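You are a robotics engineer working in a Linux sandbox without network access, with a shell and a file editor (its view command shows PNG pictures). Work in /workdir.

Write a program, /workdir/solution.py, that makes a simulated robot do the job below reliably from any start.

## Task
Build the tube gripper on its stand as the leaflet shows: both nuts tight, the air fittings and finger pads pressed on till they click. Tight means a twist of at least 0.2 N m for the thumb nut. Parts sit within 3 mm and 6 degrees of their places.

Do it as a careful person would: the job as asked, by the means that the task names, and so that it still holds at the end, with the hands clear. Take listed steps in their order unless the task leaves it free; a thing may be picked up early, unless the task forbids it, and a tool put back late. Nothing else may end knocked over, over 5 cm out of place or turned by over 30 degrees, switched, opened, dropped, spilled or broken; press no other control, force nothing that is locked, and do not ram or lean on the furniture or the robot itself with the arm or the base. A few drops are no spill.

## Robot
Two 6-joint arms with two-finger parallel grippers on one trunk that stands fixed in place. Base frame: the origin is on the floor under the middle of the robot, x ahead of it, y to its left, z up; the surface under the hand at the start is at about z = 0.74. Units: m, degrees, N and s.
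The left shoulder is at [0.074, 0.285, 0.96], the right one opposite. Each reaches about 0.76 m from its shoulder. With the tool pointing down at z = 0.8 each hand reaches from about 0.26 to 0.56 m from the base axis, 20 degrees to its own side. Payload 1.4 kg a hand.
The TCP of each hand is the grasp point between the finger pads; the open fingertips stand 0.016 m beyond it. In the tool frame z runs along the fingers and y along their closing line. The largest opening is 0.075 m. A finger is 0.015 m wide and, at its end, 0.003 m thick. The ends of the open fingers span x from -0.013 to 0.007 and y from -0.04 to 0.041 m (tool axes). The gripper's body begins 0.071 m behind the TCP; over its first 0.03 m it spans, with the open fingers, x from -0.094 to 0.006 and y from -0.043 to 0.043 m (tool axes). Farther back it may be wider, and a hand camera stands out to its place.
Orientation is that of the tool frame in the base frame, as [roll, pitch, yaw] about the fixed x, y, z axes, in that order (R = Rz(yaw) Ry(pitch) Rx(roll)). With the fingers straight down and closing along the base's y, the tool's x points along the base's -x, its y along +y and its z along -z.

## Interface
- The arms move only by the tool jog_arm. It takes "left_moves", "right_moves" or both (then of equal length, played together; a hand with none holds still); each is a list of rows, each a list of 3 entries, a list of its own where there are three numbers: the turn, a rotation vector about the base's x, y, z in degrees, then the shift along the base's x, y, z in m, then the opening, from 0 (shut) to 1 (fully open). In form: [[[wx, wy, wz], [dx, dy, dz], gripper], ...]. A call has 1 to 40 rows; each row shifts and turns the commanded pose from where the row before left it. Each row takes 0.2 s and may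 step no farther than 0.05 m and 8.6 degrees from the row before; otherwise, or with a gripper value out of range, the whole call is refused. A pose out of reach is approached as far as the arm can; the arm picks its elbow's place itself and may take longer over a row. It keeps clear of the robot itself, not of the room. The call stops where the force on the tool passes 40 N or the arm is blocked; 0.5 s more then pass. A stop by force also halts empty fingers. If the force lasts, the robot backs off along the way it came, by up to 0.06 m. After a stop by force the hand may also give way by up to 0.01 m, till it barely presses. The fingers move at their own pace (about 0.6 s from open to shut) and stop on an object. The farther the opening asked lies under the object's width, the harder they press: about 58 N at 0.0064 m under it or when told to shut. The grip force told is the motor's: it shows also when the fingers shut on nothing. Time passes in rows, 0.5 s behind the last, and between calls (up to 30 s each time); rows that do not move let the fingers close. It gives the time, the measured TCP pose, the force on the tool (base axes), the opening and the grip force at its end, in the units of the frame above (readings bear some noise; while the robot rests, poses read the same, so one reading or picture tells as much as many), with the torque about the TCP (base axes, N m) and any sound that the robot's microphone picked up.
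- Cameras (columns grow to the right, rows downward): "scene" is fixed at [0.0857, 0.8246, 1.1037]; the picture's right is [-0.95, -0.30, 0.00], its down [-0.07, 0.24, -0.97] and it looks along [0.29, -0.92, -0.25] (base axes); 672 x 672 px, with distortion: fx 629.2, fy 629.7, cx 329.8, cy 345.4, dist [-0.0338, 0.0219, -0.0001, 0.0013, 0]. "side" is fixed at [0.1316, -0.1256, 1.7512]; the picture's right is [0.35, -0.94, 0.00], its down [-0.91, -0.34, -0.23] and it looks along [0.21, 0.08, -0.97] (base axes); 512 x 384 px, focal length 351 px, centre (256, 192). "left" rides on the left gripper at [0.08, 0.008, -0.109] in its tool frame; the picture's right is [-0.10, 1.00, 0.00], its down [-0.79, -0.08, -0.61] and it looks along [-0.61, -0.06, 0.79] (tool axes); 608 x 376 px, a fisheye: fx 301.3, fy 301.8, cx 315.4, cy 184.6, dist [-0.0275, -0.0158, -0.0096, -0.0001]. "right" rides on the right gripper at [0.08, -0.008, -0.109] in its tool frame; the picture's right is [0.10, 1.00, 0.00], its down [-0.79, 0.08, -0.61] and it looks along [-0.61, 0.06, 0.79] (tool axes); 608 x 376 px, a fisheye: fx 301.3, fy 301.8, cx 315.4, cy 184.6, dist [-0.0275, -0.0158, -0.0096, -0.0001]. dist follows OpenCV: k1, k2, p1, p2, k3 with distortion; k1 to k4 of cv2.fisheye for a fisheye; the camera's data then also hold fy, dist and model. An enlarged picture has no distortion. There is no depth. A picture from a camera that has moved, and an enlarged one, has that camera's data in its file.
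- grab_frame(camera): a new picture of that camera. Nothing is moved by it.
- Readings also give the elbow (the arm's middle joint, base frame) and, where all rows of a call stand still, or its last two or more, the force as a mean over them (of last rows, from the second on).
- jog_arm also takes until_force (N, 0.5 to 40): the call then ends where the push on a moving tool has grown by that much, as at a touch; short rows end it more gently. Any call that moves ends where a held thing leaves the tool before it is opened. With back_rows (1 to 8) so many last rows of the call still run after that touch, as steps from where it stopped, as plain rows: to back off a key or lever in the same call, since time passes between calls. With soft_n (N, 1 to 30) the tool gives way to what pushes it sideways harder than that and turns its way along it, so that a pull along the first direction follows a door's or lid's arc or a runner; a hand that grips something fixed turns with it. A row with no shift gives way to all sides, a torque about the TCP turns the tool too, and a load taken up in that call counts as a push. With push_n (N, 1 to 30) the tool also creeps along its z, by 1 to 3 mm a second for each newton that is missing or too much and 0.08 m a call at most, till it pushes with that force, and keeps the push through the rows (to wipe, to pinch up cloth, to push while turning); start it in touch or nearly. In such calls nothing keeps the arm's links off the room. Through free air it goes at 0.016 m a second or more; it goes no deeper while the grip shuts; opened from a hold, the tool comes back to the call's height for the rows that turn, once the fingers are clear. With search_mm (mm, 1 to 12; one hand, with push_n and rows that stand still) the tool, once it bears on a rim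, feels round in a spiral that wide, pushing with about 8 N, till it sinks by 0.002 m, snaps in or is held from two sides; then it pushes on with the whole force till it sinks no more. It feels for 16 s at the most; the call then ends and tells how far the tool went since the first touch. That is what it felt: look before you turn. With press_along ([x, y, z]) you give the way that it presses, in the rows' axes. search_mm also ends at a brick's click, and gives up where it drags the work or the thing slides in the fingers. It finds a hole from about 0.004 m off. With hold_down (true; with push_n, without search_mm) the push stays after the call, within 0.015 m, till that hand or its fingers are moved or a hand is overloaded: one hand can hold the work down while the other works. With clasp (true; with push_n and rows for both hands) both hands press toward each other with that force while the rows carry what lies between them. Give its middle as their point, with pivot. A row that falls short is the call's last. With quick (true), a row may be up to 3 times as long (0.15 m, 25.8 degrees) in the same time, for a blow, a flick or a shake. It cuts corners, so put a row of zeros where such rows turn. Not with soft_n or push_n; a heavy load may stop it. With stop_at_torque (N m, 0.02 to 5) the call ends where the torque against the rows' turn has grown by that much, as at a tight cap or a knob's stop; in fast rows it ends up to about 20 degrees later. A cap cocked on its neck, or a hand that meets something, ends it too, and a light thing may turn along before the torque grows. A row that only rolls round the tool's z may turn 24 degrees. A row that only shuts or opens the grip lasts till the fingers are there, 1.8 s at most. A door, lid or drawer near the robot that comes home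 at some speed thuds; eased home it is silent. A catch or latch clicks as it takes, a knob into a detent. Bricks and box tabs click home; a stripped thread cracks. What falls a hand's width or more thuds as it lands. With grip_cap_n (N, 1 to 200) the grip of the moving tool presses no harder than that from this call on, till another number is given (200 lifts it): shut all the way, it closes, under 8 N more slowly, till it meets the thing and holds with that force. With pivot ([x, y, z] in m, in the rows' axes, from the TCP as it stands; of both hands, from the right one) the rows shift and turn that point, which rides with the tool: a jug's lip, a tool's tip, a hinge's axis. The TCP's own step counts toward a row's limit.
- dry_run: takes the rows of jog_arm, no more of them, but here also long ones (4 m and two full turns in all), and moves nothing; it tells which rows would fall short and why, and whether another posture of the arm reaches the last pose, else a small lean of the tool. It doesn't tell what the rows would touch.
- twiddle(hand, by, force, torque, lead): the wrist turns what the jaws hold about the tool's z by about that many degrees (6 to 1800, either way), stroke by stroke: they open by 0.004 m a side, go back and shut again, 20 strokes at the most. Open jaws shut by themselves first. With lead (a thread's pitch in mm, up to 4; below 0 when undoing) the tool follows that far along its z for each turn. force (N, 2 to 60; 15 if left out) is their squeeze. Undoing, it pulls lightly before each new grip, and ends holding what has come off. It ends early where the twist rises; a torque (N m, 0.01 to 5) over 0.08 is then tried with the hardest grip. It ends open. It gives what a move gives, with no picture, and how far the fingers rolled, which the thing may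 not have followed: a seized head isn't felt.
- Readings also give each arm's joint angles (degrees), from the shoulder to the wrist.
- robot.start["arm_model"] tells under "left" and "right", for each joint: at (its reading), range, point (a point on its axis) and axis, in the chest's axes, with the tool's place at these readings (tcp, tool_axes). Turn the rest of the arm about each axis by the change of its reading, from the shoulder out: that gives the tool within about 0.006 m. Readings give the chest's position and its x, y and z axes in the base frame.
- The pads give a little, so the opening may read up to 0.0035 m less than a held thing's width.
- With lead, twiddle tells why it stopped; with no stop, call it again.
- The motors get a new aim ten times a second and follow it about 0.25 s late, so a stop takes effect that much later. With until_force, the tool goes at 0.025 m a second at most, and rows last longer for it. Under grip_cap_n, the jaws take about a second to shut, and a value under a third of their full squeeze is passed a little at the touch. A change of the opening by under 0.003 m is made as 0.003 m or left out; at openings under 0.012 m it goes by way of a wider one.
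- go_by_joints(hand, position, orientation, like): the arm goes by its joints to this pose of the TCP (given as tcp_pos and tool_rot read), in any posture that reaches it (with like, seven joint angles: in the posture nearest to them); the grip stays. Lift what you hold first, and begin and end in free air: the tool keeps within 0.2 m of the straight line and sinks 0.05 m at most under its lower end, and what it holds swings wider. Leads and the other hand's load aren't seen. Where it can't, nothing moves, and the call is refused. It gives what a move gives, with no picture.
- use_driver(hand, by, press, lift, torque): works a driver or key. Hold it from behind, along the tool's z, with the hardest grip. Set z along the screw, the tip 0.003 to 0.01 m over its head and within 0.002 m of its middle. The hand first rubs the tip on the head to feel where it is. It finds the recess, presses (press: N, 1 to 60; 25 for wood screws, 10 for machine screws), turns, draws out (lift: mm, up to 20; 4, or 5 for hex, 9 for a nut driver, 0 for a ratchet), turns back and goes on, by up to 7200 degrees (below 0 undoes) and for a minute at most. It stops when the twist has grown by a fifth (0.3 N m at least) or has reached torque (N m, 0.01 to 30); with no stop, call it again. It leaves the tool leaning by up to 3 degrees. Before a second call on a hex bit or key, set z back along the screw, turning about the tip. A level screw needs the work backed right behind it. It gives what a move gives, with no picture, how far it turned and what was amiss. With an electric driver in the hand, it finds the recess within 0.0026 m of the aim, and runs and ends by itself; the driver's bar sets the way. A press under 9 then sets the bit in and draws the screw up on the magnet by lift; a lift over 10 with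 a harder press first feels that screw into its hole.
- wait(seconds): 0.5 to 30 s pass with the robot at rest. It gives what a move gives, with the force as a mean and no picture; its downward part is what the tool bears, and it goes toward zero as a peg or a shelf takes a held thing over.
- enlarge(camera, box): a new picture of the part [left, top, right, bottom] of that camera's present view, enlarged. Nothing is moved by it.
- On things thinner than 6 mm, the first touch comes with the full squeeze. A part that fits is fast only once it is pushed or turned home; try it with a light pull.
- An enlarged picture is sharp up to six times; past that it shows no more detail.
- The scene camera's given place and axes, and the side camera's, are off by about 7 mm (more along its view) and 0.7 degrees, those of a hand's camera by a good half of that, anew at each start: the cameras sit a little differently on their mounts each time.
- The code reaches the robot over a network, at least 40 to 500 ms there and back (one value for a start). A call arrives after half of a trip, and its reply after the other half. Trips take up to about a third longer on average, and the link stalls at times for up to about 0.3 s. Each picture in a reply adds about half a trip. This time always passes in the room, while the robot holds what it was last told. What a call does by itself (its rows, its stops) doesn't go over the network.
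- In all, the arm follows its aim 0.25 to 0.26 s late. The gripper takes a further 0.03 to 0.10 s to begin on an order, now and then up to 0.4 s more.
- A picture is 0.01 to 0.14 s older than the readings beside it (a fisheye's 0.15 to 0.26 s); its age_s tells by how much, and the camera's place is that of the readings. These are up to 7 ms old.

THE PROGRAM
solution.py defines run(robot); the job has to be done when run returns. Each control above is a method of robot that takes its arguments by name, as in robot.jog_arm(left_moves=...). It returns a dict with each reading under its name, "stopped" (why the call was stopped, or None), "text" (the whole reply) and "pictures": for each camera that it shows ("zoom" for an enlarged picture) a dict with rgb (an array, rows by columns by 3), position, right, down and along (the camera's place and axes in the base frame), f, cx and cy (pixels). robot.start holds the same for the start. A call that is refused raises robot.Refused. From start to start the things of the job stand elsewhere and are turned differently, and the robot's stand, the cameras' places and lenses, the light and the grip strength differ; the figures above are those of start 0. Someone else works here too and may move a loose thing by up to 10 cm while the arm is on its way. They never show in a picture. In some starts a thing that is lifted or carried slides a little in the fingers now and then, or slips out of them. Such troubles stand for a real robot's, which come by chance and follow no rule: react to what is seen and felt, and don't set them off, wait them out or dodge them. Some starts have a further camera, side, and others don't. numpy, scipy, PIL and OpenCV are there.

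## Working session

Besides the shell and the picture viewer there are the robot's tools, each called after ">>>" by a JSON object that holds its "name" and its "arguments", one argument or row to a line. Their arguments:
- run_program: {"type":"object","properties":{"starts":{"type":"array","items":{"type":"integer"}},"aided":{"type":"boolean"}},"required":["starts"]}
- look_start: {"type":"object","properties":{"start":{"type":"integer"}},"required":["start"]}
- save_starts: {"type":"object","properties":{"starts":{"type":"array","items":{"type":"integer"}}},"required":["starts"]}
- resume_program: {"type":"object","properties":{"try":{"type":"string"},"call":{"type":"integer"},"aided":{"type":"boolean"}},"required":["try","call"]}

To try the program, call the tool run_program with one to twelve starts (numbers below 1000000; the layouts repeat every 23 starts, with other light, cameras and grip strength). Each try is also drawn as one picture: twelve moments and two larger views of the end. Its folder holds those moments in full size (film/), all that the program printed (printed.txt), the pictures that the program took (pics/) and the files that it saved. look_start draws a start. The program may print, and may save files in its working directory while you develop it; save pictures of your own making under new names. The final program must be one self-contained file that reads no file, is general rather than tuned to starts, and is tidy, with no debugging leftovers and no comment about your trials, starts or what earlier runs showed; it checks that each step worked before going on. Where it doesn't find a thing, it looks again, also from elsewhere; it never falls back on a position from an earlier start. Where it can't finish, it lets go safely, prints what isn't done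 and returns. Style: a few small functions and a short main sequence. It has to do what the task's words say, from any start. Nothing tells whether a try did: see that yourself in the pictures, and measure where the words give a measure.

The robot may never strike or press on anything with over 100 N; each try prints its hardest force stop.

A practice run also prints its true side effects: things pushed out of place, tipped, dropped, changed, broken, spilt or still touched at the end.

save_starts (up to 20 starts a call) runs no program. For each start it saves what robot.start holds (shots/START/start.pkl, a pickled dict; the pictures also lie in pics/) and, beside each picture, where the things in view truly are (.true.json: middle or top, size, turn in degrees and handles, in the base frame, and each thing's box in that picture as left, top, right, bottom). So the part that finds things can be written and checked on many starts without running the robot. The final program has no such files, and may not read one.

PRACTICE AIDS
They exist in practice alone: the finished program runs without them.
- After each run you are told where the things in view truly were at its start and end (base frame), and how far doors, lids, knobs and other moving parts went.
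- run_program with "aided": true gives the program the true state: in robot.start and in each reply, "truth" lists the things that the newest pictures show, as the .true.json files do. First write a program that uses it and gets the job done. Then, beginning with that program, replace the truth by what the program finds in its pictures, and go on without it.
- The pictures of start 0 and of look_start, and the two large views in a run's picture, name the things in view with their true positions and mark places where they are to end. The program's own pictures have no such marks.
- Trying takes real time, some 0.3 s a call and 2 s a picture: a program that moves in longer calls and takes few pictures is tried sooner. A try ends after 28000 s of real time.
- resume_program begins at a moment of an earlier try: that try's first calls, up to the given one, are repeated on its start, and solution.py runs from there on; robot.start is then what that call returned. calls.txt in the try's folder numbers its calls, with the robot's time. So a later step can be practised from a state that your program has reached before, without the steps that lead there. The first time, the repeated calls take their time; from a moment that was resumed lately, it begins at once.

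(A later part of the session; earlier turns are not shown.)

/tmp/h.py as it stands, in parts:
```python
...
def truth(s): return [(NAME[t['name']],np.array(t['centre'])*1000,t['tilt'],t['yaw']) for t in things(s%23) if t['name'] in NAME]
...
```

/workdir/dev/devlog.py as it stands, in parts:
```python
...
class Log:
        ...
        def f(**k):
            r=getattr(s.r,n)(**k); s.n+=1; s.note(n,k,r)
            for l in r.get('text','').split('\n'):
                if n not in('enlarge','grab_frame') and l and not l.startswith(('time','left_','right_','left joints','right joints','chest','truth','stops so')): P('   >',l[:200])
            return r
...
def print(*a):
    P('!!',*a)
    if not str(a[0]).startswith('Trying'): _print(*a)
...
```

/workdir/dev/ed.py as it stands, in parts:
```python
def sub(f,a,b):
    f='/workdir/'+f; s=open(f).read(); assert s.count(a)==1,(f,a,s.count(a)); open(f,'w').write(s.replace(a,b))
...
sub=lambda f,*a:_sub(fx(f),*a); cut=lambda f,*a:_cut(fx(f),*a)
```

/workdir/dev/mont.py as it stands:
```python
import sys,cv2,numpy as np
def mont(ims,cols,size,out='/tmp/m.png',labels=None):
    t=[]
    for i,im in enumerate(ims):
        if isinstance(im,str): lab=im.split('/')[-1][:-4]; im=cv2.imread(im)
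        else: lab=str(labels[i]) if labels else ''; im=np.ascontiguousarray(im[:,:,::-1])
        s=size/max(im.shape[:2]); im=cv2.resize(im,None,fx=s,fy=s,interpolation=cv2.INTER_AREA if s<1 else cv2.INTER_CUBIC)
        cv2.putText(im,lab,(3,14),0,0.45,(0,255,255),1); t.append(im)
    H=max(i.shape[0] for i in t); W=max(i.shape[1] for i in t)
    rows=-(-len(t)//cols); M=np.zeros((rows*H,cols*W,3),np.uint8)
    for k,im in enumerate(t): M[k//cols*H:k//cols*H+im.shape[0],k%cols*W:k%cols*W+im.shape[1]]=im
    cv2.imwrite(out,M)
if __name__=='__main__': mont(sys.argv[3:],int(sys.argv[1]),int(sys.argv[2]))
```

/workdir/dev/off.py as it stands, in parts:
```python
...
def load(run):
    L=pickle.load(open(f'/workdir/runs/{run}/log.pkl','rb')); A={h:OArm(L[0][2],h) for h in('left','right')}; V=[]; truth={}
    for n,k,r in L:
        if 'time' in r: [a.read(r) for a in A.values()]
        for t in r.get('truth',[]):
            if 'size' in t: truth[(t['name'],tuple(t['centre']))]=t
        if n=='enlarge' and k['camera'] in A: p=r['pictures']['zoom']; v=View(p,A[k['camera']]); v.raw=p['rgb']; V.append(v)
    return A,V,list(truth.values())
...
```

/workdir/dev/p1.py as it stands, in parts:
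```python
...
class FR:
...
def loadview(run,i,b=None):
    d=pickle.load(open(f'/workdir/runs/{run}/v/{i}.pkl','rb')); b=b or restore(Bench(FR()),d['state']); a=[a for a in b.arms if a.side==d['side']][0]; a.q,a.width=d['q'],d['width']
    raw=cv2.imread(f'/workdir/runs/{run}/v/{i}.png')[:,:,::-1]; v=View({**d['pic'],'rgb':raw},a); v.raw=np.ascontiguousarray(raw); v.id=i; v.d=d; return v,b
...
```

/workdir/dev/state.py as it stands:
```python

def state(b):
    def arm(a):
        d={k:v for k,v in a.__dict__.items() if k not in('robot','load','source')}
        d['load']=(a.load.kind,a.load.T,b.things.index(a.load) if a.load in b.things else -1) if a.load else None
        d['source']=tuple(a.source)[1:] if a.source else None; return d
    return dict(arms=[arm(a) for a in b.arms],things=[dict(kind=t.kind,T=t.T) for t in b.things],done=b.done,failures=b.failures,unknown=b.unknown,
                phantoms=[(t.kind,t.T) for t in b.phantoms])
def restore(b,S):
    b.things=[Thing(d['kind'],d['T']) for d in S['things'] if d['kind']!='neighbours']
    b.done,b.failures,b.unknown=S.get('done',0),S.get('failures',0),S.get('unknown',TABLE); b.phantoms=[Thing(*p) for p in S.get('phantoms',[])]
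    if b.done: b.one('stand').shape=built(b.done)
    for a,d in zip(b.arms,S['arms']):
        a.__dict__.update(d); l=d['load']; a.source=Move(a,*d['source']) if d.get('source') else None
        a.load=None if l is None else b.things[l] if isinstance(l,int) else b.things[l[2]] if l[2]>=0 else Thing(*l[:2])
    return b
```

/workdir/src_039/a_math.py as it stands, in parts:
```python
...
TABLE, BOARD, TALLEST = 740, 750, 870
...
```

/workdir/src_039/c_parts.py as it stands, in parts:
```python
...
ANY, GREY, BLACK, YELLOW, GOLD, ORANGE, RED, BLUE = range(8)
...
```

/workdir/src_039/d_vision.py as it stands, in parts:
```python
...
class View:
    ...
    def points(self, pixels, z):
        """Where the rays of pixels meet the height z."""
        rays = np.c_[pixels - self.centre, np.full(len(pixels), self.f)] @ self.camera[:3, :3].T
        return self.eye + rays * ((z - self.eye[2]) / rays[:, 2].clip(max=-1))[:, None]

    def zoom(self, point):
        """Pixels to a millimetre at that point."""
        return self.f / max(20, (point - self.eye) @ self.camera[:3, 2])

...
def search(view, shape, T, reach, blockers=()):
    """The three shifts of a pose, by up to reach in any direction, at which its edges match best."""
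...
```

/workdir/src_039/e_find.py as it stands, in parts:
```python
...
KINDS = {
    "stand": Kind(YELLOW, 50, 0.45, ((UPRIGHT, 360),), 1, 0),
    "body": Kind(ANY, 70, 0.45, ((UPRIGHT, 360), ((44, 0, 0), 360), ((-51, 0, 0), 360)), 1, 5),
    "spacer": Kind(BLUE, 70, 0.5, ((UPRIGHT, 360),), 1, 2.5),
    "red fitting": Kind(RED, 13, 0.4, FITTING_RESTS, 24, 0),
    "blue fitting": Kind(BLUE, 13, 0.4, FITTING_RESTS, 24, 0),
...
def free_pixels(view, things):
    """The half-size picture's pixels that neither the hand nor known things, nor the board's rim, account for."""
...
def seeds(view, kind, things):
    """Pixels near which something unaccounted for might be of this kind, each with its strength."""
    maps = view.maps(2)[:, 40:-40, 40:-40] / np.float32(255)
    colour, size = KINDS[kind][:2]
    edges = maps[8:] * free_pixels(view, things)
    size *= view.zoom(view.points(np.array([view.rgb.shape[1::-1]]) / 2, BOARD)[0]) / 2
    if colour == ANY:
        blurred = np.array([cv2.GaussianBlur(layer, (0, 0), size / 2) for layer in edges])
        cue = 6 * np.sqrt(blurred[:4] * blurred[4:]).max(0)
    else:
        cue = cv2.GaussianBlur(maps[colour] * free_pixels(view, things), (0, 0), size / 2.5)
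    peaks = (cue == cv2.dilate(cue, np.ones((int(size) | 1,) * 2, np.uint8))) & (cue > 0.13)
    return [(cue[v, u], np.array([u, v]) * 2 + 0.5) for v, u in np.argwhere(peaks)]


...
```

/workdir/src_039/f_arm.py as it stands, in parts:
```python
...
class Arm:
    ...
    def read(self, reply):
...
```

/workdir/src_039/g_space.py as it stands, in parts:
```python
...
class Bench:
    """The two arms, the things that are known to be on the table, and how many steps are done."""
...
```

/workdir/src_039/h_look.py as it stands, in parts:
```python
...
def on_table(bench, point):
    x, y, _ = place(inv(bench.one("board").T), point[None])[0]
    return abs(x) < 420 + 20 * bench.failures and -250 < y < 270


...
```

```bash
cd /workdir; cat dev/ed.py; cat dev/h.py; cat dev/mock.py | head -80; cat src/d_vision.py
```

```text
def sub(f,a,b):
    f='/workdir/'+f; s=open(f).read(); assert s.count(a)==1,(f,a,s.count(a)); open(f,'w').write(s.replace(a,b))
def cut(f,a,b,new=''):
    f='/workdir/'+f; s=open(f).read(); i=s.index(a); j=s.index(b,i) if b else len(s); open(f,'w').write(s[:i]+new+s[j:])
_sub,_cut=sub,cut
fx=lambda f:f.replace('/workdir/','') if '/' in f else f'src/{f}.py'
sub=lambda f,*a:_sub(fx(f),*a); cut=lambda f,*a:_cut(fx(f),*a)
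exec(open('/workdir/dev/p1.py').read().split("if __name__")[0])
sys.path.insert(0,'/workdir/dev'); from lay import things; import glob,re
NAME={'gripper stand':'stand','dowel pin':'dowel','spacer plate':'spacer','gripper body':'body','thumb nut':'nut','jaw sensor':'sensor','red air fitting':'red fitting','blue air fitting':'blue fitting','gripper finger':'finger','finger pad':'pad'}
def truth(s): return [(NAME[t['name']],np.array(t['centre'])*1000,t['tilt'],t['yaw']) for t in things(s%23) if t['name'] in NAME]
def lastck(run): return max(glob.glob(f'/workdir/runs/{run}/ck/*.pkl'),key=lambda f:int(f.split('/')[-1][:-4]))
# planner-level test on true layouts: python dev/mock.py 0 1 2 ...
exec(open('/workdir/dev/cmp.py').read().split("if __name__=='__main__':\n  for d")[0])
import traceback
class Mock:
    Refused=type('Refused',(Exception,),{})
    def __init__(s,n):
        s.start=FR(n).start; s.T={k:pose(Rotation.from_euler('xyz',s.start[k+'_tool_rot'],degrees=True).as_rotvec(degrees=True),1000*np.array(s.start[k+'_tcp_pos'])) for k in('left','right')}; s.w={'left':.075,'right':.075}; s.t=0; s.b=None; s.k=0
    def reply(s,heard=None):
        r=dict(stopped=None,heard=heard,text='')
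        for k,T in s.T.items(): r.update({k+'_tool_rot':Rotation.from_matrix(T[:3,:3]).as_euler('xyz',degrees=True),k+'_tcp_pos':T[:3,3]/1000,k+'_width':s.w[k],k+'_wrist_torque':[0,0,.1 if s.k%40<30 else .6]})
        return r
    def wait(s,seconds): s.t+=seconds+.3; return s.reply()
    def jog_arm(s,quick=False,**k):
        (n,rows),=k.items(); a=n[:-6]; assert 1<=len(rows)<=40
        for w,d,o in rows:
            assert norm(w)<=8.6*(1+2*quick) and norm(d)<=.05*(1+2*quick) and 0<=o<=1,(w,d,o)
            t=s.T[a]; s.T[a]=pose(np.array(w,float),t[:3,3]+1000*np.array(d))@at(*-t[:3,3])@t
        s.w[a]=max(o*.075,s.hold.get(a,0)); s.t+=.8+.2*len(rows); s.k+=round(o*75)in (16,20); return s.reply()
PAR=pickle.load(open('/workdir/dev/parcel.pkl','rb'))
def build(n):
    r=Mock(n); b=Bench(r); r.hold={}; b.unknown=TABLE
    for t in things(n):
        c=np.array(t['centre'])*1000
        if 'board' in t['name'] and 'kit' in t['name']: T=at(*c[:2],BOARD)@spin(Z,t['yaw']); b.things+=[Thing('board',T),Thing('leaflet',T),Thing('parcel',T@nudge(PAR[n]))]
    if not b.all('board'):
        ss=[t for t in truth(n) if t[0]=='sensor' and t[2]<3 and abs(t[1][2]-772)<2]; s=min(ss,key=lambda t:t[1][1])
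        T=at(*s[1][:2],BOARD)@spin(Z,s[3])@at(-180,-35); b.things+=[Thing('board',T),Thing('leaflet',T),Thing('parcel',T@nudge(PAR[n]))]
    for k,c,tilt,yaw in sorted(truth(n),key=lambda t:t[0]!='stand'):
        if k=='stand': b.things.append(Thing(k,at(*c[:2],781)@spin(Z,yaw)@at(0,10.2,0))); continue
        sh=SHAPES[k]; opts=[spin(Z,yaw)@spin(ax,tilt*sg)@at(*-sh.middle) for ax in((X,) if k in('body',) else (Y,X)) for sg in(1,-1)]
        rel=Relief(b.all('board')); T=min((at(*c)@o for o in opts),key=lambda T:abs(rel.headroom(T[None],sh.edges[:,:3],-4)[0]))
        b.things.append(Thing(k,T))
    for a in b.arms: b.swing(a,a.rest)
    return r,b
OUT=[]
def shoot(self,p,r): self.robot.t+=1.3
Arm.shoot=shoot
Arm.command=lambda self,q,*a:np.clip(q+self.bias,LOW+[0,0,14,0,0,0],HIGH)
fit_stand=lambda *a:None; observe=lambda *a:True; refind_stand=lambda b:setattr(b,'astray',False)
def feel_hold(b,arm): pass
_pick,_plan,_release,_ph,_strokes=pick,plan,release,push_home,strokes
def pick(b,t,m):
    _d=m.arm.drive
    def d(*c,**k):
        if len(c)==1 and np.ndim(c[0])==0 and c[0]==0: m.arm.robot.hold[m.arm.side]=(m.width-1)/1000
        return _d(*c,**k)
    m.arm.drive=d
    try: return _pick(b,t,m)
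    finally: del m.arm.drive
def release(b,a,o):
    a.robot.hold[a.side]=0; t=a.load
    if t: a.read(a.robot.reply()); 
    if t and getattr(a,'target',None) is not None: t.T=a.target
    a.target=None; _release(b,a,o)
_pd=put_down
def put_down(b,m): m.arm.target=m.T; _pd(b,m)
def plan(b,t,*a,**k):
    m=_plan(b,t,*a,**k); OUT.append('%s%.0f/%.0f%s'%(m.arm.side[0],angle((t.T@m.grip)[:3,2],-Z),angle((m.T@m.grip)[:3,2],-Z),('' if m.final else '>')+('~' if abs(m.skew-np.eye(4)).max()>1e-6 else ''))); return m
def push_home(a,m,c): a.clicks+=1
def strokes(b,s):
    a,g=_strokes(b,s); OUT.append('[%s%d° lean%.0f]'%(a.side[0],3*len(g)-3,angle(g[0][:3,2],-Z))); return a,g
def sighted(b,step):
    top=place(b.one('stand').T@step.seat,Z[None]*(SHAPES[step.kind].corners[:,2].max()-6))[0]; look(b,top,50,170+SHAPES[step.kind].radius,0,45)
    return Thing(step.kind,b.one('stand').T@step.seat) if b.lacks(step.kind) else None
def survey(b,k,*a,**kw):
    if not b.all(k): raise Trouble('survey')
_sa=set_aside
def set_aside(b,t,o): OUT.append('A:'+t.kind[:3]); _sa(b,t,o)
def haul(b,side,bearing,poses):
    a,T=haul_grip(b,side,bearing,poses); approach(b,a,T,35,22); b.one('stand').T=poses[-1]; OUT.append('HAUL%s(%d,%d)'%(a.side[0],bearing,10*len(poses)-10)); a.glide(at(z=40)@a.tool(a.goal))
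def print(*a): OUT.append('<'+str(a[0]).replace('Trying again: ','')+'>')
import builtins
if __name__=='__main__':
  for n in map(int,sys.argv[1:]):
    OUT.clear(); t0=time.time()
    try:
        r,b=build(n); OUT.append('awk%.1f'%awkwardness(b,b.one('stand').T)); bring_near(b); OUT.append('awk%.1f'%awkwardness(b,b.one('stand').T))
        for step in STEPS:
            OUT.append('|'+step.kind[:3]); install(b,step)
        stow(b)
# ---------------------------------------------------------------- seeing

def ramp(value, zero, one):
    return np.clip((value - zero) / (one - zero), 0, 1)


def tones(rgb, board):
    """Redness, blueness and lightness, as logarithms relative to the colour of the board."""
    r, g, b = np.moveaxis(np.log((rgb + 8) / (board + 8)), -1, 0)
    return r - g, b - g, (r + g + b) / 3


def colours(rgb, board):
    """How well pixels agree with each of the kit's colours."""
    red, blue, light = tones(rgb, board)
    plain = ramp(abs(red + 0.1), 0.3, 0.2) * ramp(abs(blue - 0.15), 0.35, 0.25)
    brass = ramp(blue, -0.1, -0.35) * ramp(red, 0.45, 0.3)
    return np.array([0 * red, plain * ramp(blue, 0.05, 0.18), plain * ramp(light, -0.2, -0.6), brass, brass,
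                     ramp(red, 0.3, 0.45) * ramp(blue, -0.08, -0.2), ramp(red, 0.2, 0.4) * ramp(blue, -0.18, -0.06),
                     ramp(blue, 0.38, 0.55)])


class View:
    """An enlarged picture of a hand camera, with the arm's state when it was taken."""

    def __init__(self, picture, arm):
        self.rgb = cv2.GaussianBlur(picture["rgb"].astype(np.float32), (0, 0), 0.9)
        self.f, self.centre = picture["f"], np.array([picture["cx"], picture["cy"]]) - 0.5
        self.arm, self.q, self.width = arm, arm.q.copy(), arm.width
        self.locate()

    def locate(self):
        self.tool = self.arm.tool(self.q)
        self.camera = self.tool @ self.arm.mount
        self.eye, self.layers = self.camera[:3, 3], {}
        self.hand = [planes - [0, 0, 0, 1.2] for planes in hand(round(self.width)).planes_at(self.tool)[:-3]]

    def pixels(self, points):
        c = (points - self.eye) @ self.camera[:3, :3]
        return self.centre + self.f * c[..., :2] / c[..., 2:].clip(1)

    def points(self, pixels, z):
        """Where the rays of pixels meet the height z."""
        rays = np.c_[pixels - self.centre, np.full(len(pixels), self.f)] @ self.camera[:3, :3].T
        return self.eye + rays * ((z - self.eye[2]) / rays[:, 2].clip(max=-1))[:, None]

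    def zoom(self, point):
        """Pixels to a millimetre at that point."""
        return self.f / max(20, (point - self.eye) @ self.camera[:3, 2])

    def frames(self, points):
        return (abs(self.pixels(points) / self.rgb.shape[1::-1] - 0.5) < 0.49).all(1)

    def shows(self, points, blockers=()):
        inside = self.frames(points)
        inside[inside] = ~hidden(self.hand + list(blockers), points[inside], self.eye)
        return inside

    def sample(self, pixels):
        return cv2.remap(self.rgb, pixels.astype(np.float32), None, cv2.INTER_LINEAR, borderMode=cv2.BORDER_REPLICATE)

    def maps(self, scale):
        """The shrunken picture as maps from 0 to 255: one for each colour, then edges of eight directions."""
        if scale not in self.layers:
            small = cv2.resize(self.rgb, None, fx=1 / scale, fy=1 / scale, interpolation=cv2.INTER_AREA)
            level = 8 * (small.mean(2, keepdims=True) + 30)
            gx, gy = cv2.Sobel(small, -1, 1, 0) / level, cv2.Sobel(small, -1, 0, 1) / level
            cos, sin = (gx * gx - gy * gy).sum(2), 2 * (gx * gy).sum(2)
            strength, turn = 1 - 1 / (1 + np.hypot(cos, sin) / 0.02 ** 2), np.arctan2(sin, cos)
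            edges = [cv2.GaussianBlur(strength * np.cos(turn - k * np.pi / 4).clip(0) ** 2, (0, 0), 0.7)
                     for k in range(8)]
            stack = np.uint8(255 * np.concatenate([colours(small, self.arm.board_colour), edges]))
            self.layers[scale] = np.pad(stack, ((0, 0), (40, 40), (40, 40)))
        return self.layers[scale]


def outline(view, shape, T, blockers, most=700):
    """The edge points that the view shows: in the shape's frame, as pixels, with their normals and lengths there."""
    points, along, first, second = np.hsplit(shape.edges, 4)
    sight = place(inv(T), view.eye[None]) - points
    a, b = (sight * first).sum(1) > 0, (sight * second).sum(1) > 0
    rounded = abs((first * second).sum(1) - 0.95) < 0.0495
    keep = np.flatnonzero(np.where(rounded, a ^ b, a | b) & view.frames(place(T, points)))
    skip = 1 + len(keep) // most
    keep = keep[::skip][view.shows(place(T, points[keep[::skip]]), shape.planes_at(T) + list(blockers))]
    pixels = view.pixels(place(T, points[keep]))
    tangent = view.pixels(place(T, points[keep] + along[keep])) - pixels
    return points[keep], pixels, unit(tangent[:, ::-1] * [-1, 1]), norm(tangent, axis=1) * shape.step * skip


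def patches(view, shape, T, blockers, most=120):
    """Pixels at which the view should show the shape's coloured faces, and those colours."""
    points, normals, colour = place(T, shape.faces[:, :3]), shape.faces[:, 3:6] @ T[:3, :3].T, shape.faces[:, 6]
    area = np.cumsum((unit(view.eye - points) * normals).sum(1).clip(0) * (colour != ANY) * view.frames(points))
    keep = np.searchsorted(area, np.linspace(0, area[-1], most + 2)[1:-1] if area[-1] else [])
    keep = keep[view.shows(points[keep], shape.planes_at(T) + list(blockers))]
    return view.pixels(points[keep]), colour[keep].astype(int)


def slide(view, shape, T, reach, blockers=(), grain=1.0):
    """Shifts a pose across the view, by up to reach, to where edges and colours match best. Gives match and pose."""
    _, pixels, normals, lengths = outline(view, shape, T, blockers, 200)
    if len(pixels) < 12:
        return 0, T
    zoom = view.zoom(place(T, shape.middle[None])[0])
    scale = int(2 ** np.clip(max(round(np.log2(zoom * grain)), np.ceil(np.log2(zoom * reach / 38))), 0, 4))
    r = min(39, int(reach * zoom / scale) + 1)
    windows = np.lib.stride_tricks.sliding_window_view(view.maps(scale), (2 * r + 1,) * 2, (1, 2))

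    def match(pixels, layers, weights):
        u, v = ((pixels + 0.5) // scale).astype(int).T + 40 - r
        return np.tensordot(np.float32(weights / (255 * weights.sum() + 1e-9)), windows[layers, v, u], 1)

    spots, colour = patches(view, shape, T, blockers, 60)
    total = match(pixels, 8 + np.round(heading(normals) / 22.5).astype(int) % 8, lengths)
    total += 0.5 * match(spots, colour, np.ones(len(spots)))
    _, best, _, spot = cv2.minMaxLoc(total)
    return best, at(*view.camera[:3, :2] @ (np.array(spot) - r) * scale / zoom) @ T


def search(view, shape, T, reach, blockers=()):
    """The three shifts of a pose, by up to reach in any direction, at which its edges match best."""
    points, _, normals, lengths = outline(view, shape, T, blockers, 200)
    if len(points) < 12:
        return []
    points = place(T, points)
    scale = int(2 ** np.clip(round(np.log2(view.zoom(points.mean(0)) * reach / 8)), 0, 4))
    shifts = np.mgrid[-6:7, -6:7, -6:7:1.5].reshape(3, -1).T @ facing(points.mean(0) - view.eye)[:3, :3].T * reach / 6
    maps, found = view.maps(scale), []
    u, v = ((view.pixels(points + shifts[:, None]) + 0.5) // scale + 40).clip(0, np.array(maps.shape[:0:-1]) - 1).astype(int).T
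    total = lengths @ maps[8 + np.round(heading(normals) / 22.5).astype(int)[:, None] % 8, v, u]
    for _ in range(3):
        found.append(at(*shifts[total.argmax()]) @ T)
        total[norm(shifts - shifts[total.argmax()], axis=1) < reach / 2.5] = 0
    return found


def seek_edges(view, pixels, normals, reach):
    """For each pixel, the offset to the likeliest edge along its normal and how clear that edge is."""
    steps = np.arange(-reach - 2, reach + 3)
    line = pixels[:, None] + steps[:, None] * normals[:, None]
    profile = sum(view.sample(line + side * normals[:, None, ::-1] * [-1, 1]) for side in (-1.5, 0, 1.5)) / 3
    slope = norm(profile[:, 2:] - profile[:, :-2], axis=2) / 2
    contrast = slope[:, 1:-1] / (profile[:, 2:-2].mean(2) + 30)
    peaks = (slope[:, 1:-1] >= slope[:, 2:]) & (slope[:, 1:-1] >= slope[:, :-2])
    merit = peaks * (contrast.clip(max=0.06) + 0.1 * contrast) * np.exp(-(steps[2:-2] / reach) ** 2)
    i, j = np.arange(len(pixels)), merit.argmax(1)
    a, b, c = slope[i, j], slope[i, j + 1], slope[i, j + 2]
    offset = steps[j + 2] + np.clip((a - c) / (2 * (a - 2 * b + c) - 1e-9), -0.5, 0.5)
    return offset, peaks[i, j] * ramp(contrast[i, j], 0.008, 0.03)


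Fit = collections.namedtuple("Fit", "merit support colour T cov")


def refine(view, shape, T, prior, cov, blockers=(), reaches=(8, 5, 3, 2)):
    """Fits a shape's pose to the edges in a view, from T, given a prior pose and its covariance."""
    trust = inv(cov)
    for reach in reaches:
        points, pixels, normals, lengths = outline(view, shape, T, blockers)
        if len(points) < 12:
            return Fit(-1e9, 0, 0, prior, cov)
        offset, clear = seek_edges(view, pixels, normals, reach)
        relative = inv(view.camera) @ T
        c = place(relative, points)
        push = view.f / c[:, 2:] * np.c_[normals, -(normals * c[:, :2]).sum(1) / c[:, 2]] @ relative[:3, :3]
        J, step, pull = np.c_[np.radians(np.cross(points, push)), push], np.zeros(6), trust @ gap(T, prior)
        share = lengths * min(1 / 8, 80 / lengths.sum())
        for _ in range(6):
            weight = share * clear / (1 + ((offset - J @ step) / (0.25 * reach + 0.3)) ** 2)
            total = J.T * weight @ J + trust
            step = solve(total, J.T * weight @ offset + pull)
        T = T @ nudge(step)
    zoom = view.zoom(place(T, shape.middle[None])[0])
    support = np.average(clear * np.exp(-((offset - J @ step) / max(1, 0.3 * zoom)) ** 2), weights=lengths)
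    spots, colour = patches(view, shape, T, blockers)
    agreement = 1
    if len(spots):
        votes = colours(view.sample(spots[None])[0], view.arm.board_colour)[colour, np.arange(len(spots))]
        agreement = min(votes.mean(), 0.2 + votes[colour == colour.max()].mean() + (shape.radius > 50))
    return Fit((support + 0.5 * agreement - 0.7) * lengths.sum() / zoom, support, agreement, T, inv(total))


def spread(turn, shift):
    """The covariance of a pose that is known to within a turn and a shift."""
    return np.diag(np.r_[turn * np.ones(3), shift * np.ones(3)] ** 2)
```

```bash
cd /workdir; ls runs | tail -14; grep -n "no finger is\|- survey\|- sweep\|- learn" runs/039_start34/log.txt | cut -c1-150 | head -40
```

```text
037_start6
038_start37
039_start24
039_start26
039_start27
039_start30
039_start31
039_start32
039_start33
039_start34
039_start36
039_start38
039_start48
039_start60
4:[69 102s c31] - survey
26:[197 362s c94] - survey
228:[760 1379s c154] - survey
230:[887 1558s c176] !! Trying again: no finger is to be seen
231:[887 1558s c176] - survey
239:[1018 1763s c209] !! Trying again: no finger is to be seen
240:[1018 1763s c209] - survey
248:[1148 1953s c236] !! Trying again: no finger is to be seen
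249:[1148 1953s c236] - survey
257:[1281 2158s c272] !! Trying again: no finger is to be seen
258:[1281 2158s c272] - survey
268:[1418 2372s c307] !! Trying again: no finger is to be seen
269:[1418 2372s c307] - survey
277:[1552 2578s c338] !! Trying again: no finger is to be seen
278:[1552 2578s c338] - survey
```

```bash
cd /workdir; cat dev/p1.py | head -40; sed -n 1,60p dev/devlog.py; awk -F'[][ ]' '{n=$2+0} (n>=30&&n<=135)' runs/039_start34/log.txt | cut -c1-170 | head -40; ls runs/039_start34/v | head -50 | tr '\n' ' '; ls runs/039_start34/ck
```

```text
import sys,time; src=''.join(open(f'/workdir/src/{f}').read() for f in sorted(__import__('os').listdir('/workdir/src')) if f.endswith('.py')); exec(compile(src,'lib','exec'))
np.set_printoptions(suppress=True,precision=2,linewidth=190)
import pickle
class FR:
    def __init__(s,n=0): s.start=pickle.load(open(f'/workdir/shots/{n}/start.pkl','rb'))
exec(open('/workdir/dev/state.py').read())
def loadview(run,i,b=None):
    d=pickle.load(open(f'/workdir/runs/{run}/v/{i}.pkl','rb')); b=b or restore(Bench(FR()),d['state']); a=[a for a in b.arms if a.side==d['side']][0]; a.q,a.width=d['q'],d['width']
    raw=cv2.imread(f'/workdir/runs/{run}/v/{i}.png')[:,:,::-1]; v=View({**d['pic'],'rgb':raw},a); v.raw=np.ascontiguousarray(raw); v.id=i; v.d=d; return v,b
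if __name__=='__main__':
    v,b=loadview('016_start0',40); stand=b.one('stand'); print([len(p) for p in hand_points(30)])
    for k,rel in(('spacer',at()),('body',at(z=12)),('red fitting',at(-16,-40,48)),('pad',at(18,0,122)),('nut',at(62,0,19))):
        t0=time.time(); G=grips(k)[0]; t1=time.time(); t=b.all(k)[-1]; m=plan(b,t,[stand.T@rel],45)
        print(k,G.shape,round(t1-t0,1),round(time.time()-t1,1),m.arm.side,'w',m.width,'open',m.opening,m.release,'tilt',angle((t.T@m.grip)[:3,2],-Z).round(),angle((m.T@m.grip)[:3,2],-Z).round(),'q',m.arm.reach(t.T@m.grip).round(),m.arm.reach(m.T@m.grip).round(),m.final,m.T[:3,3])

# ======== DEV
import pickle,time,os,sys,traceback,zlib
np.set_printoptions(suppress=True,precision=2,linewidth=190)
class Log:
    def __init__(s,robot): s.r=robot; s.start=robot.start; s.n=0; s.t=0; s.Refused=robot.Refused; s.f=open('log.pkl','wb'); s.note('start',{},robot.start)
    def note(s,n,k,r):
        s.t=r.get('time',s.t); s.last=r
        pickle.dump((n,k,{a:b for a,b in r.items() if a!='pictures'}),s.f); s.f.flush()
    def __getattr__(s,n):
        if n.startswith('__'): raise AttributeError(n)
        def f(**k):
            r=getattr(s.r,n)(**k); s.n+=1; s.note(n,k,r)
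            for l in r.get('text','').split('\n'):
                if n not in('enlarge','grab_frame') and l and not l.startswith(('time','left_','right_','left joints','right joints','chest','truth','stops so')): P('   >',l[:200])
            return r
        return f
R=None; BASE=0; BENCH=[None]; NV=[0]; LAST=[None]; LASTFIT=[]
LOGF=open('log.txt','w')
def P(*a): _print(f'[{R.n+BASE} {R.t:.0f}s c{time.process_time():.0f}]',*a,flush=True,file=LOGF)
_print=print
def print(*a):
    P('!!',*a)
    if not str(a[0]).startswith('Trying'): _print(*a)
def check(b,name):
    os.makedirs('ck',exist_ok=True); pickle.dump(state(b),open(f'ck/{R.n+BASE}.pkl','wb')); P('CHECK',name,R.n+BASE)
def wrap(name,owner=None):
    def deco(h):
        g=getattr(owner,name) if owner else globals()[name]
        f=lambda *a,**k:h(g,*a,**k)
        setattr(owner,name,f) if owner else globals().__setitem__(name,f)
    return deco
@wrap('shoot',Arm)
def _(g,self,point,radius):
    v=g(self,point,radius); NV[0]+=1; v.id=NV[0]; os.makedirs('v',exist_ok=True); p=R.last['pictures']['zoom']; LAST[0]=v
    cv2.imwrite(f'v/{v.id}.png',p['rgb'][:,:,::-1],[16,1]); pickle.dump(dict(pic={k:x for k,x in p.items() if k!='rgb'},side=self.side,q=self.q,width=self.width,n=R.n,point=point,radius=radius,state=state(BENCH[0])),open(f'v/{v.id}.pkl','wb')); return v
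def snap(view,things,name,others=()):
    im=np.uint8(view.rgb.clip(0,255)).copy()
    for t,col in zip(things,[(0,255,0),(255,0,255),(0,255,255)]*9):
        for x,y in outline(view,t.shape,t.T,planes_of(o for o in list(things)+list(others) if o is not t))[1].round().astype(int): im[y,x]=col
    os.makedirs('s',exist_ok=True); cv2.imwrite(f's/{view.id:03d}_{name.replace(" ","")}.jpg',im[:,:,::-1],[1,88])
@wrap('match')
def _(g,view,*a):
    f=g(view,*a); LASTFIT[:]=[view,f]; return f
@wrap('inspect')
def _(g,b,t,*a):
    p=t.middle(); ok=g(b,t,*a); f=match(LAST[0],t,b.without(t),2,spread(2,1)); snap(LAST[0],[t],t.kind+('' if ok else '_NO'))
    P('inspect',t.kind,ok,'v',LAST[0].id,t.middle().round(1),'moved',norm(t.middle()-p).round(1),'tilt',angle(t.T[:3,2],Z).round(),'sup %.2f col %.2f credit %.2f'%(f.support,f.colour,credit(LAST[0],t.kind,f,b.without(t)))); return ok
def fitlog(name,t,T0,T1,others):
    v,f=LASTFIT; u=Thing(t.kind,f.T); u.shape=t.shape; snap(v,[u],name+'_'+t.kind,others)
    P('  ',name,t.kind,'v',v.id,'sup %.2f col %.2f'%(f.support,f.colour),'turn',gap(T0,T1)[:3].round(1),'shift',(t.middle(T1)-t.middle(T0)).round(1))
@wrap('observe')
def _(g,b,arm,t):
    T0=t.T
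    try: return g(b,arm,t)
    finally: fitlog('obs',t,T0,t.T,b.without(t))
@wrap('feel_hold')
def _(g,b,arm):
    T0=arm.hold; g(b,arm); fitlog('hold',arm.load,T0,arm.hold,b.without(arm.load))
@wrap('fit_stand')
[69 102s c31] parcel [array([  0.,  -0.,   1., 423., 139.,   0.])]
[69 102s c31] stand [513.2 142.1 781.7] yaw -90.7 tilt 0.2 awk 2.1 [[-0.2, 0.2, 0.9, 0.6, -2.3, -0.1], [0.3, 0.7, 0.5, 0.2, 0.6, -1.2]]
[69 102s c31] CHECK calibrated 69
[69 102s c31] - survey
[99 165s c40] inspect body True v 30 [657.5 343.8 811.8] moved 1.4 tilt 7.0 sup 0.79 col 0.76 credit 0.34
[108 186s c55] inspect spacer True v 33 [396.  428.5 760.8] moved 1.8 tilt 9.0 sup 0.86 col 0.98 credit 0.36
[111 199s c56] inspect red fitting True v 34 [616.5  92.6 760.1] moved 14.0 tilt 91.0 sup 0.71 col 0.84 credit 0.31
[114 203s c57] inspect blue fitting True v 35 [401.1 159.6 759.5] moved 1.4 tilt 90.0 sup 0.80 col 0.80 credit 0.40
[124 223s c61] inspect pad True v 38 [ 391.4 -179.8  750.5] moved 1.7 tilt 90.0 sup 0.74 col 0.71 credit 0.34
[133 241s c70] inspect pad True v 41 [629.4 -98.2 758.8] moved 9.5 tilt 92.0 sup 0.75 col 0.97 credit 0.35
1.pkl 1.png 10.pkl 10.png 100.pkl 100.png 101.pkl 101.png 102.pkl 102.png 103.pkl 103.png 104.pkl 104.png 105.pkl 105.png 106.pkl 106.png 107.pkl 107.png 108.pkl 108.png 109.pkl 109.png 11.pkl 11.png 110.pkl 110.png 111.pkl 111.png 112.pkl 112.png 113.pkl 113.png 114.pkl 114.png 115.pkl 115.png 116.pkl 116.png 117.pkl 117.png 118.pkl 118.png 119.pkl 119.png 12.pkl 12.png 120.pkl 120.png 1718.pkl
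1749.pkl
1794.pkl
185.pkl
225.pkl
258.pkl
294.pkl
326.pkl
378.pkl
464.pkl
557.pkl
609.pkl
644.pkl
680.pkl
69.pkl
760.pkl
```

```bash
cd /workdir; cat > /tmp/t1.py <<'E'
exec(open('/workdir/dev/h.py').read())
def seeds2(view, kind, things, dog):
    maps = view.maps(2)[:, 40:-40, 40:-40] / np.float32(255)
    colour, size = KINDS[kind][:2]
    vac=free_pixels(view, things)
    size *= view.zoom(view.points(np.array([view.rgb.shape[1::-1]]) / 2, BOARD)[0]) / 2
    cue = cv2.GaussianBlur(maps[colour] * vac, (0, 0), size / 2.5)
    if dog: cue = cue - dog[0]*cv2.GaussianBlur(maps[colour] * vac, (0, 0), size *dog[1])
    peaks = (cue == cv2.dilate(cue, np.ones((int(size) | 1,) * 2, np.uint8))) & (cue > 0.13)
    return [(cue[v, u], np.array([u, v]) * 2 + 0.5) for v, u in np.argwhere(peaks)]
for run in sorted(glob.glob('/workdir/runs/039_*')):
    run=run.split('/')[-1]; s=int(run.split('start')[1])
    # first sweep views: those with radius 135 after calibration
    txt=open(f'/workdir/runs/{run}/log.txt').read(); n0=int(re.search(r'CHECK calibrated (\d+)',txt).group(1))
    ids=[]
    for i in range(1,60):
        d=pickle.load(open(f'/workdir/runs/{run}/v/{i}.pkl','rb'))
        if d['n']>n0 and d['radius']==135: ids.append(i)
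        if len(ids)==8: break
    # state when fingers are looked for: everything but fingers & dowels known
    ck=sorted(int(f.split('/')[-1][:-4]) for f in glob.glob(f'/workdir/runs/{run}/ck/*.pkl'))[1]
    b=restore(Bench(FR()),pickle.load(open(f'/workdir/runs/{run}/ck/{ck}.pkl','rb')))
    b.things=[t for t in b.things if t.kind not in('finger','dowel')]
    vs=[loadview(run,i,b)[0] for i in ids]
    tr=[t[1] for t in truth(s) if t[0]=='finger']
    out=[]
    for dog in (None,(1,1.0),(1,1.5)):
        cues=[(c,v.points(p[None],BOARD+10)[0]) for v in vs for c,p in seeds2(v,'finger',b.things,dog)]
        cues=sorted((c for c in cues if on_table(b,c[1])),key=lambda c:-c[0])
        out.append((len(cues),[[i for i,c in enumerate(cues) if norm((c[1]-t)[:2])<22][:3] for t in tr]))
    print(run,*out)
E
python /tmp/t1.py
```

```text
039_start24 (277, [[240, 254], [239, 241]]) (36, [[1, 19], [0, 2]]) (37, [[2, 21], [0, 3]])
039_start26 (3945, [[3879, 3886, 3887], [3881, 3883]]) (65, [[2, 5, 6], [0, 1]]) (70, [[1, 5, 7], [0, 2]])
039_start27 (216, [[179, 184], [178, 181, 182]]) (34, [[0, 4, 5], [1, 2, 3]]) (38, [[1, 2, 3], [0, 4, 5]])
039_start30 (5390, [[5331, 5334], [5335, 5336]]) (58, [[1, 2], [0, 3]]) (60, [[0, 2], [1, 3]])
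039_start31 (2997, [[2951], [2952]]) (51, [[1], [0, 43]]) (49, [[1], [0]])
039_start32 (673, [[635, 636], [634]]) (36, [[0, 1], [3]]) (41, [[0, 1], [3]])
039_start33 (2211, [[2157, 2159], [2158]]) (58, [[0, 2], [1]]) (55, [[0, 2], [1]])
039_start34 (2539, [[2491, 2493], [2495, 2507, 2514]]) (42, [[0, 2], [1, 14, 31]]) (47, [[0, 1], [2, 17, 30]])
039_start36 (1561, [[1542], [1539, 1541]]) (23, [[2], [0, 1]]) (25, [[2], [0, 1]])
039_start38 (717, [[671], [670, 673]]) (43, [[1], [0, 2]]) (44, [[1], [0, 2]])
039_start48 (2162, [[2100, 2101, 2104], [2103]]) (54, [[1, 2, 4], [0]]) (56, [[1, 2, 3], [0]])
039_start60 (3268, [[3231, 3232], [3233, 3236, 3245]]) (41, [[2, 3, 16], [0, 1, 7]]) (38, [[1, 2], [0, 3, 12]])
```

```bash
cd /workdir; cat > /tmp/e1.py <<'E'
exec(open('/workdir/dev/ed.py').read())
sub('e_find','''        cue = cv2.GaussianBlur(maps[colour] * free_pixels(view, things), (0, 0), size / 2.5)
''','''        patch = maps[colour] * vacant
        cue = cv2.GaussianBlur(patch, (0, 0), size / 2.5) - (colour == BLACK) * cv2.GaussianBlur(patch, (0, 0), size)
''')
sub('e_find','''    colour, size = KINDS[kind][:2]
    edges = maps[8:] * free_pixels(view, things)
''','''    (colour, size), vacant = KINDS[kind][:2], free_pixels(view, things)
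''')
sub('e_find','''cv2.GaussianBlur(layer, (0, 0), size / 2) for layer in edges])''','''cv2.GaussianBlur(layer * vacant, (0, 0), size / 2) for layer in maps[8:]])''')
E
python /tmp/e1.py
cat > /tmp/t2.py <<'E'
exec(open('/workdir/dev/h.py').read())
for run in sorted(glob.glob('/workdir/runs/039_*')):
    run=run.split('/')[-1]; s=int(run.split('start')[1])
    txt=open(f'/workdir/runs/{run}/log.txt').read(); n0=int(re.search(r'CHECK calibrated (\d+)',txt).group(1))
    ids=[]
    for i in range(1,60):
        d=pickle.load(open(f'/workdir/runs/{run}/v/{i}.pkl','rb'))
        if d['n']>n0 and d['radius']==135: ids.append(i)
        if len(ids)==8: break
    ck=sorted(int(f.split('/')[-1][:-4]) for f in glob.glob(f'/workdir/runs/{run}/ck/*.pkl'))[1]
    b=restore(Bench(FR()),pickle.load(open(f'/workdir/runs/{run}/ck/{ck}.pkl','rb')))
    allt=b.things; vs=[loadview(run,i,b)[0] for i in ids]; out=[]; order=list(KINDS)
    for kind in order[1:]:
        b.things=[t for t in allt if t.kind not in order[order.index(kind):]]
        tr=[t[1] for t in truth(s) if t[0]==kind]
        cues=[(c,v.points(p[None],BOARD+10)[0]) for v in vs for c,p in seeds(v,kind,b.things)]
        cues=sorted((c for c in cues if on_table(b,c[1])),key=lambda c:-c[0])
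        rad={'body':75,'spacer':60}.get(kind,25)
        out.append('%s %d:%s'%(kind[:3],len(cues),','.join(str(([i for i,c in enumerate(cues) if norm((c[1]-t)[:2])<rad]+['-'])[0]) for t in tr)))
    print(run[9:],*out,sep=' | ')
E
python /tmp/t2.py
```

```text
24 | bod 25:8 | spa 1:0 | red 1:0 | blu 2:0 | pad 4:0,2 | nut 7:0,1 | sen 10:3,- | fin 36:1,0 | dow 900:24,1
26 | bod 30:1 | spa 3:0 | red 1:0 | blu 2:0 | pad 4:0,2 | nut 6:2,0 | sen 9:-,- | fin 65:2,0 | dow 821:30,27
27 | bod 24:1 | spa 2:0 | red 3:0 | blu 2:0 | pad 4:1,0 | nut 6:0,1 | sen 15:-,- | fin 34:0,1 | dow 1090:30,20
30 | bod 32:0 | spa 2:0 | red 2:0 | blu 2:0 | pad 4:1,0 | nut 7:2,0 | sen 11:-,- | fin 58:1,0 | dow 1020:42,22
31 | bod 25:0 | spa 2:0 | red 2:0 | blu 2:0 | pad 4:0,1 | nut 5:1,0 | sen 9:-,- | fin 51:1,0 | dow 1120:35,21
32 | bod 29:0 | spa 2:0 | red 2:0 | blu 2:0 | pad 4:0,2 | nut 5:1,0 | sen 7:-,- | fin 36:0,3 | dow 1158:44,17
33 | bod 23:0 | spa 3:0 | red 3:2 | blu 2:0 | pad 4:0,2 | nut 6:2,0 | sen 4:-,- | fin 58:0,1 | dow 852:32,19
34 | bod 25:0 | spa 2:0 | red 4:0 | blu 2:0 | pad 4:0,2 | nut 8:2,0 | sen 10:-,- | fin 42:0,1 | dow 658:32,36
36 | bod 30:0 | spa 2:0 | red 2:0 | blu 2:- | pad 5:0,1 | nut 8:1,0 | sen 11:-,- | fin 23:2,0 | dow 921:7,20
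38 | bod 29:0 | spa 2:0 | red 2:0 | blu 2:0 | pad 4:1,0 | nut 8:2,0 | sen 15:-,- | fin 43:1,0 | dow 979:38,28
48 | bod 31:0 | spa 2:0 | red 2:0 | blu 2:0 | pad 4:1,0 | nut 6:1,0 | sen 4:-,- | fin 54:1,0 | dow 837:38,42
60 | bod 26:5 | spa 2:0 | red 2:0 | blu 2:1 | pad 4:0,1 | nut 7:0,1 | sen 14:-,- | fin 41:2,0 | dow 1146:39,74
```

```bash
cd /workdir; grep -n '!!' runs/039_start38/log.txt | head -5 | cut -c1-160; n=$(grep -n '!!' runs/039_start38/log.txt | head -1 | cut -d: -f1); sed -n "$((n-22)),$((n+3))p" runs/039_start38/log.txt | cut -c1-200; sed -n 60,140p dev/devlog.py
```

```text
182:[664 1358s c140] !! Trying again: a pose is beyond the right arm's reach
202:[716 1438s c148] !! Trying again: a pose is beyond the right arm's reach
242:[969 1871s c194] !! Trying again: no sensor is to be seen
258:[1128 2156s c238] !! Trying again: no sensor is to be seen
274:[1297 2475s c288] !! Trying again: no sensor is to be seen
[574 1092s c129]    hold nut v 109 sup 0.32 col 0.94 turn [ 0.4 -0.2  0.1] shift [-0.7 -0.1 -0.2]
[577 1098s c130]    fit stand v 110 sup 0.79 col 0.82 turn [-0.1 -0.3  0.4] shift [-1.   1.6 -0.9]
[580 1101s c130]    hold nut v 111 sup 0.65 col 0.92 turn [ 0.1 -0.2 -0. ] shift [-0.   0.   0.1]
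[584 1105s c130]    fit stand v 112 sup 0.81 col 0.86 turn [ 0.  -0.1 -0.3] shift [-0.6 -1.   0.5]
[586 1108s c130]     push [-0. -0. -2.] left [ 0.2  0.3 -0.2] F [-3.2, 1.5, 2.1] w 24.3
[587 1110s c130]     push [-0. -0. -5.] left [-0.1 -1.1  1.3] F [4.8, -4.2, 5.6] w 24.3
[588 1111s c130]     push [-0. -0. -2.] left [ 0.7  1.  -0.3] F [2.4, -3.0, 1.3] w 24.3
[594 1121s c132]    fit stand v 113 sup 0.59 col 0.86 turn [0.2 0.4 0.2] shift [ 1.3 -0.5 -0.1]
[594 1121s c132] sighted nut [-1.1 -1.2 -0.3  0.2 -0.2  6.7]
[594 1121s c132] - screw
[597 1128s c132]    fit stand v 114 sup 0.70 col 0.85 turn [-0.3 -0.5 -0.4] shift [-2.4  1.4 -0.4]
[650 1329s c136]    fit stand v 115 sup 0.56 col 0.89 turn [0.1 0.4 0.3] shift [ 2.2 -1.3  0.3]
[650 1329s c136] sighted nut [-1.1 -1.2 -0.2 -0.   0.1  0.1]
[650 1329s c136] DONE nut failures 0 254s
[650 1329s c136] CHECK step 6 sensor 650
[650 1329s c136] - insert
[650 1329s c138] plan sensor [ 531. -113.  773.] right skew [0. 0. 0.] w 10 open 26.0 26.0 tilt 44.0 45.0 q [ 28.  38. 106.  -9.  19.  15.] [ 33.  59.  47.  50. -42. -68.] final
[650 1329s c138] - pick
[654 1343s c139]    obs sensor v 116 sup 0.87 col 0.89 turn [0.  0.2 0.1] shift [-0.3  0.7  0.1]
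[661 1352s c139]    hold sensor v 117 sup 0.78 col 0.95 turn [ 1.7 -0.3 -0.2] shift [0.3 0.1 1.3]
[664 1358s c140]    fit stand v 118 sup 0.58 col 0.88 turn [-0.6  0.3 -0.2] shift [9.1 7.2 4.6]
[664 1358s c140] - recover
[664 1358s c140] !! Trying again: a pose is beyond the right arm's reach
[666 1362s c140] - put_down
[669 1368s c140]    hold sensor v 119 sup 0.84 col 0.96 turn [ 0.  -0.1  0. ] shift [-0.1 -0.  -0.2]
[674 1374s c140]     push [-0.  -0.  -1.5] left [ 2.6  3.1 12.8] F [-7.5, -2.4, 9.0] w 9.1
@wrap('fit_stand')
def _(g,b,*a):
    t=b.one('stand'); T0=t.T
    try: return g(b,*a)
    finally: fitlog('fit',t,T0,t.T,b.without(t))
@wrap('plan')
def _(g,b,t,*a,**k):
    m=g(b,t,*a,**k); P('plan',t.kind,t.middle().round(),m.arm.side,'skew',gap(np.eye(4),m.skew)[:3].round(),'w',m.width,'open',m.opening,m.release,'tilt',angle((t.T@m.grip)[:3,2],-Z).round(),angle((m.T@m.grip)[:3,2],-Z).round(),'q',m.arm.reach(t.T@m.grip).round(),m.arm.reach(m.T@m.grip).round(),'final' if m.final else ('stage',m.T[:3,3].round(),angle(m.T[:3,2],Z).round())); return m
def lag(a): return (joints(a.base,a.told)-a.q).round(1)
@wrap('anchor',Arm)
def _(g,a):
    e=lag(a); g(a); P('   anchor before',e,'after',lag(a))
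@wrap('glide',Arm)
def _(g,a,T,pace=20,force=(0,0,0)):
    try: return g(a,T,pace,force)
    finally:
        if norm(force): P('    push',np.array(force).round(1),'left',(a.under_load()-T)[:3,3].round(1),'F',R.last[a.side+'_ft_force'],'w %.1f'%a.width)
@wrap('sighted')
def _(g,b,step):
    t=g(b,step)
    if t: snap(LAST[0],[t],'seen_'+t.kind,b.things)
    P('sighted',step.kind,t and gap(b.one('stand').T@step.seat,t.T).round(1)); return t
for _n in('insert','press','screw','recover','survey','haul','set_aside','refind_stand','put_down','pick'):
    @wrap(_n)
    def _(g,b,*a,_n=_n,**k):
        P('-',_n,*[x for x in a if isinstance(x,(int,list,tuple)) and not isinstance(x,(Step,Move))]); return g(b,*a,**k)
class DevStop(BaseException): pass
@wrap('recover')
def _(g,b,*a):
    g(b,*a)
    if a and b.failures>=DEVCFG.get('fails',4): raise DevStop('too many failures')
@wrap('look')
def _(g,*a,**k):
    if R.t>DEVCFG.get('tmax',2600) or NV[0]>DEVCFG.get('vmax',300): raise DevStop('too long')
    return g(*a,**k)
@wrap('push_home')
def _(g,a,*m):
    T=a.under_load(); g(a,*m); P('    push_home moved',(a.under_load()-T)[:3,3].round(1))
@wrap('review')
def _(g,b,v):
    n=b.parts(); g(b,v)
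    if v: P('review dropped',[t.kind for t in n if t not in b.things])
@wrap('spot_parcel')
def _(g,b,v):
    g(b,v); P('parcel',[gap(b.one('board').T,t.T).round() for t in b.all('parcel')])
@wrap('set_aside')
def _(g,b,t,o):
    P('aside',t.kind,len(o)); g(b,t,o)
@wrap('plan_haul')
def _(g,b):
    r=g(b); P('plan_haul now %.1f'%awkwardness(b,b.one('stand').T),'cost %.1f'%r[0],r[1:3],10*len(r[3])-10,[t.kind for t in in_the_way(b,r[3])] if len(r[3]) else ''); return r
def standlog(b): S=b.one('stand').T; P('stand',S[:3,3].round(1),'yaw %.1f tilt %.1f awk %.1f'%(heading(S[:3,0]),angle(S[:3,2],Z),awkwardness(b,S)),[a.offset.round(1).tolist() for a in b.arms])
@wrap('install')
def _(g,b,step):
    check(b,f'step {b.done} {step.kind}'); t=R.t; g(b,step); P('DONE',step.kind,'failures',b.failures,'%.0fs'%(R.t-t))
@wrap('bring_near')
def _(g,b):
    standlog(b); check(b,'surveyed'); g(b); standlog(b)
_run=run
def run(robot):
    global R,BASE,Bench,calibrate,survey,bring_near,STEPS
    R=Log(robot); cfg=DEVCFG
    if cfg.get('resume'): R.start=pickle.load(open('/workdir/shots/0/start.pkl','rb'))
    b=Bench(R); BENCH[0]=b
    try:
        stage=cfg.get('stage',0)
        if cfg.get('resume'):
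            BASE=int(cfg['resume'].split('/')[-1][:-4]); restore(b,pickle.load(open(cfg['resume'],'rb')))
        if stage<1: persist(b,calibrate); standlog(b); check(b,'calibrated')
        if stage<2: persist(b,take_stock)
        if stage<3: bring_near(b)
        for step in STEPS[b.done:cfg.get('until',99)]: install(b,step)
        print('The gripper is built.' if b.done==len(STEPS) else f'dev end at {b.done}')
    except (Trouble,robot.Refused) as e:
        P(traceback.format_exc()[-900:]); print(f'Stopped: {e}. Done {b.done}')
    except DevStop as e:
        print(f'DevStop {e}. Done {b.done}'); return
    except Exception:
        P(traceback.format_exc()); print('CRASH',traceback.format_exc()[-300:]); return
    stow(b); P('END')
```

```bash
cd /workdir; cat > /tmp/t3.py <<'E'
import glob,re,numpy as np
np.set_printoptions(suppress=True,precision=1)
rows=[]
for f in sorted(glob.glob('/workdir/runs/03[6-9]_*/log.txt')):
    prev=''
    for l in open(f):
        m=re.search(r'fit stand v (\d+) sup ([\d.]+) col ([\d.]+) turn \[(.*?)\] shift \[(.*?)\]',l)
        if m:
            sh=np.array(m.group(5).split(),float); rows.append((f.split('/')[-2],int(m.group(1)),float(m.group(2)),np.linalg.norm(sh),sh))
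n=np.array([r[3] for r in rows]); print(len(n),np.percentile(n,[50,90,99]))
for i,r in enumerate(rows):
    if r[3]>7: print(r[0],r[1],r[2],r[4],'next',rows[i+1][2],rows[i+1][4] if i+1<len(rows) else '')
E
python /tmp/t3.py
```

```text
1570 [1.5 3.2 5.6]
037_start1 177 0.47 [8.1 1.8 0.8] next 0.42 [-1.7  2.6  0.7]
037_start15 105 0.77 [-7.3 -0.7 -1.1] next 0.69 [-0.1 -0.5 -0.4]
039_start31 105 0.63 [ 9.6 -8.9  4.4] next 0.57 [-9.3  7.2 -4.1]
039_start31 106 0.57 [-9.3  7.2 -4.1] next 0.77 [ 5.3 -3.9  2.1]
039_start31 108 0.79 [-5.   5.5 -2.1] next 0.29 [0. 0. 0.]
039_start31 115 0.74 [ 5.5 -4.8  1.9] next 0.62 [-5.   4.8 -1.6]
039_start31 116 0.62 [-5.   4.8 -1.6] next 0.87 [ 1.3 -1.  -0.4]
039_start31 146 0.64 [-6.5  4.2 -1.2] next 0.6 [-0.3 -0.  -0.3]
039_start38 118 0.58 [9.1 7.2 4.6] next 0.67 [-8.1 -6.  -4. ]
039_start38 120 0.67 [-8.1 -6.  -4. ] next 0.62 [ 1.3 -1.6  1. ]
039_start38 130 0.59 [6.4 5.4 3.1] next 0.67 [-7.2 -4.1 -3.7]
039_start38 132 0.67 [-7.2 -4.1 -3.7] next 0.61 [ 1.6 -1.9  0.9]
```

```bash
cd /workdir; rm -f /tmp/m.png; ls runs/039_start38/s | grep -E '^11[5-9]|^12[0-3]'; python dev/mont.py 2 600 runs/039_start38/s/118_fit_stand.jpg runs/039_start38/s/115_fit_stand.jpg
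```

```text
115_fit_stand.jpg
115_seen_nut.jpg
116_obs_sensor.jpg
117_hold_sensor.jpg
118_fit_stand.jpg
119_hold_sensor.jpg
120_fit_stand.jpg
121_fit_stand.jpg
122_fit_stand.jpg
```

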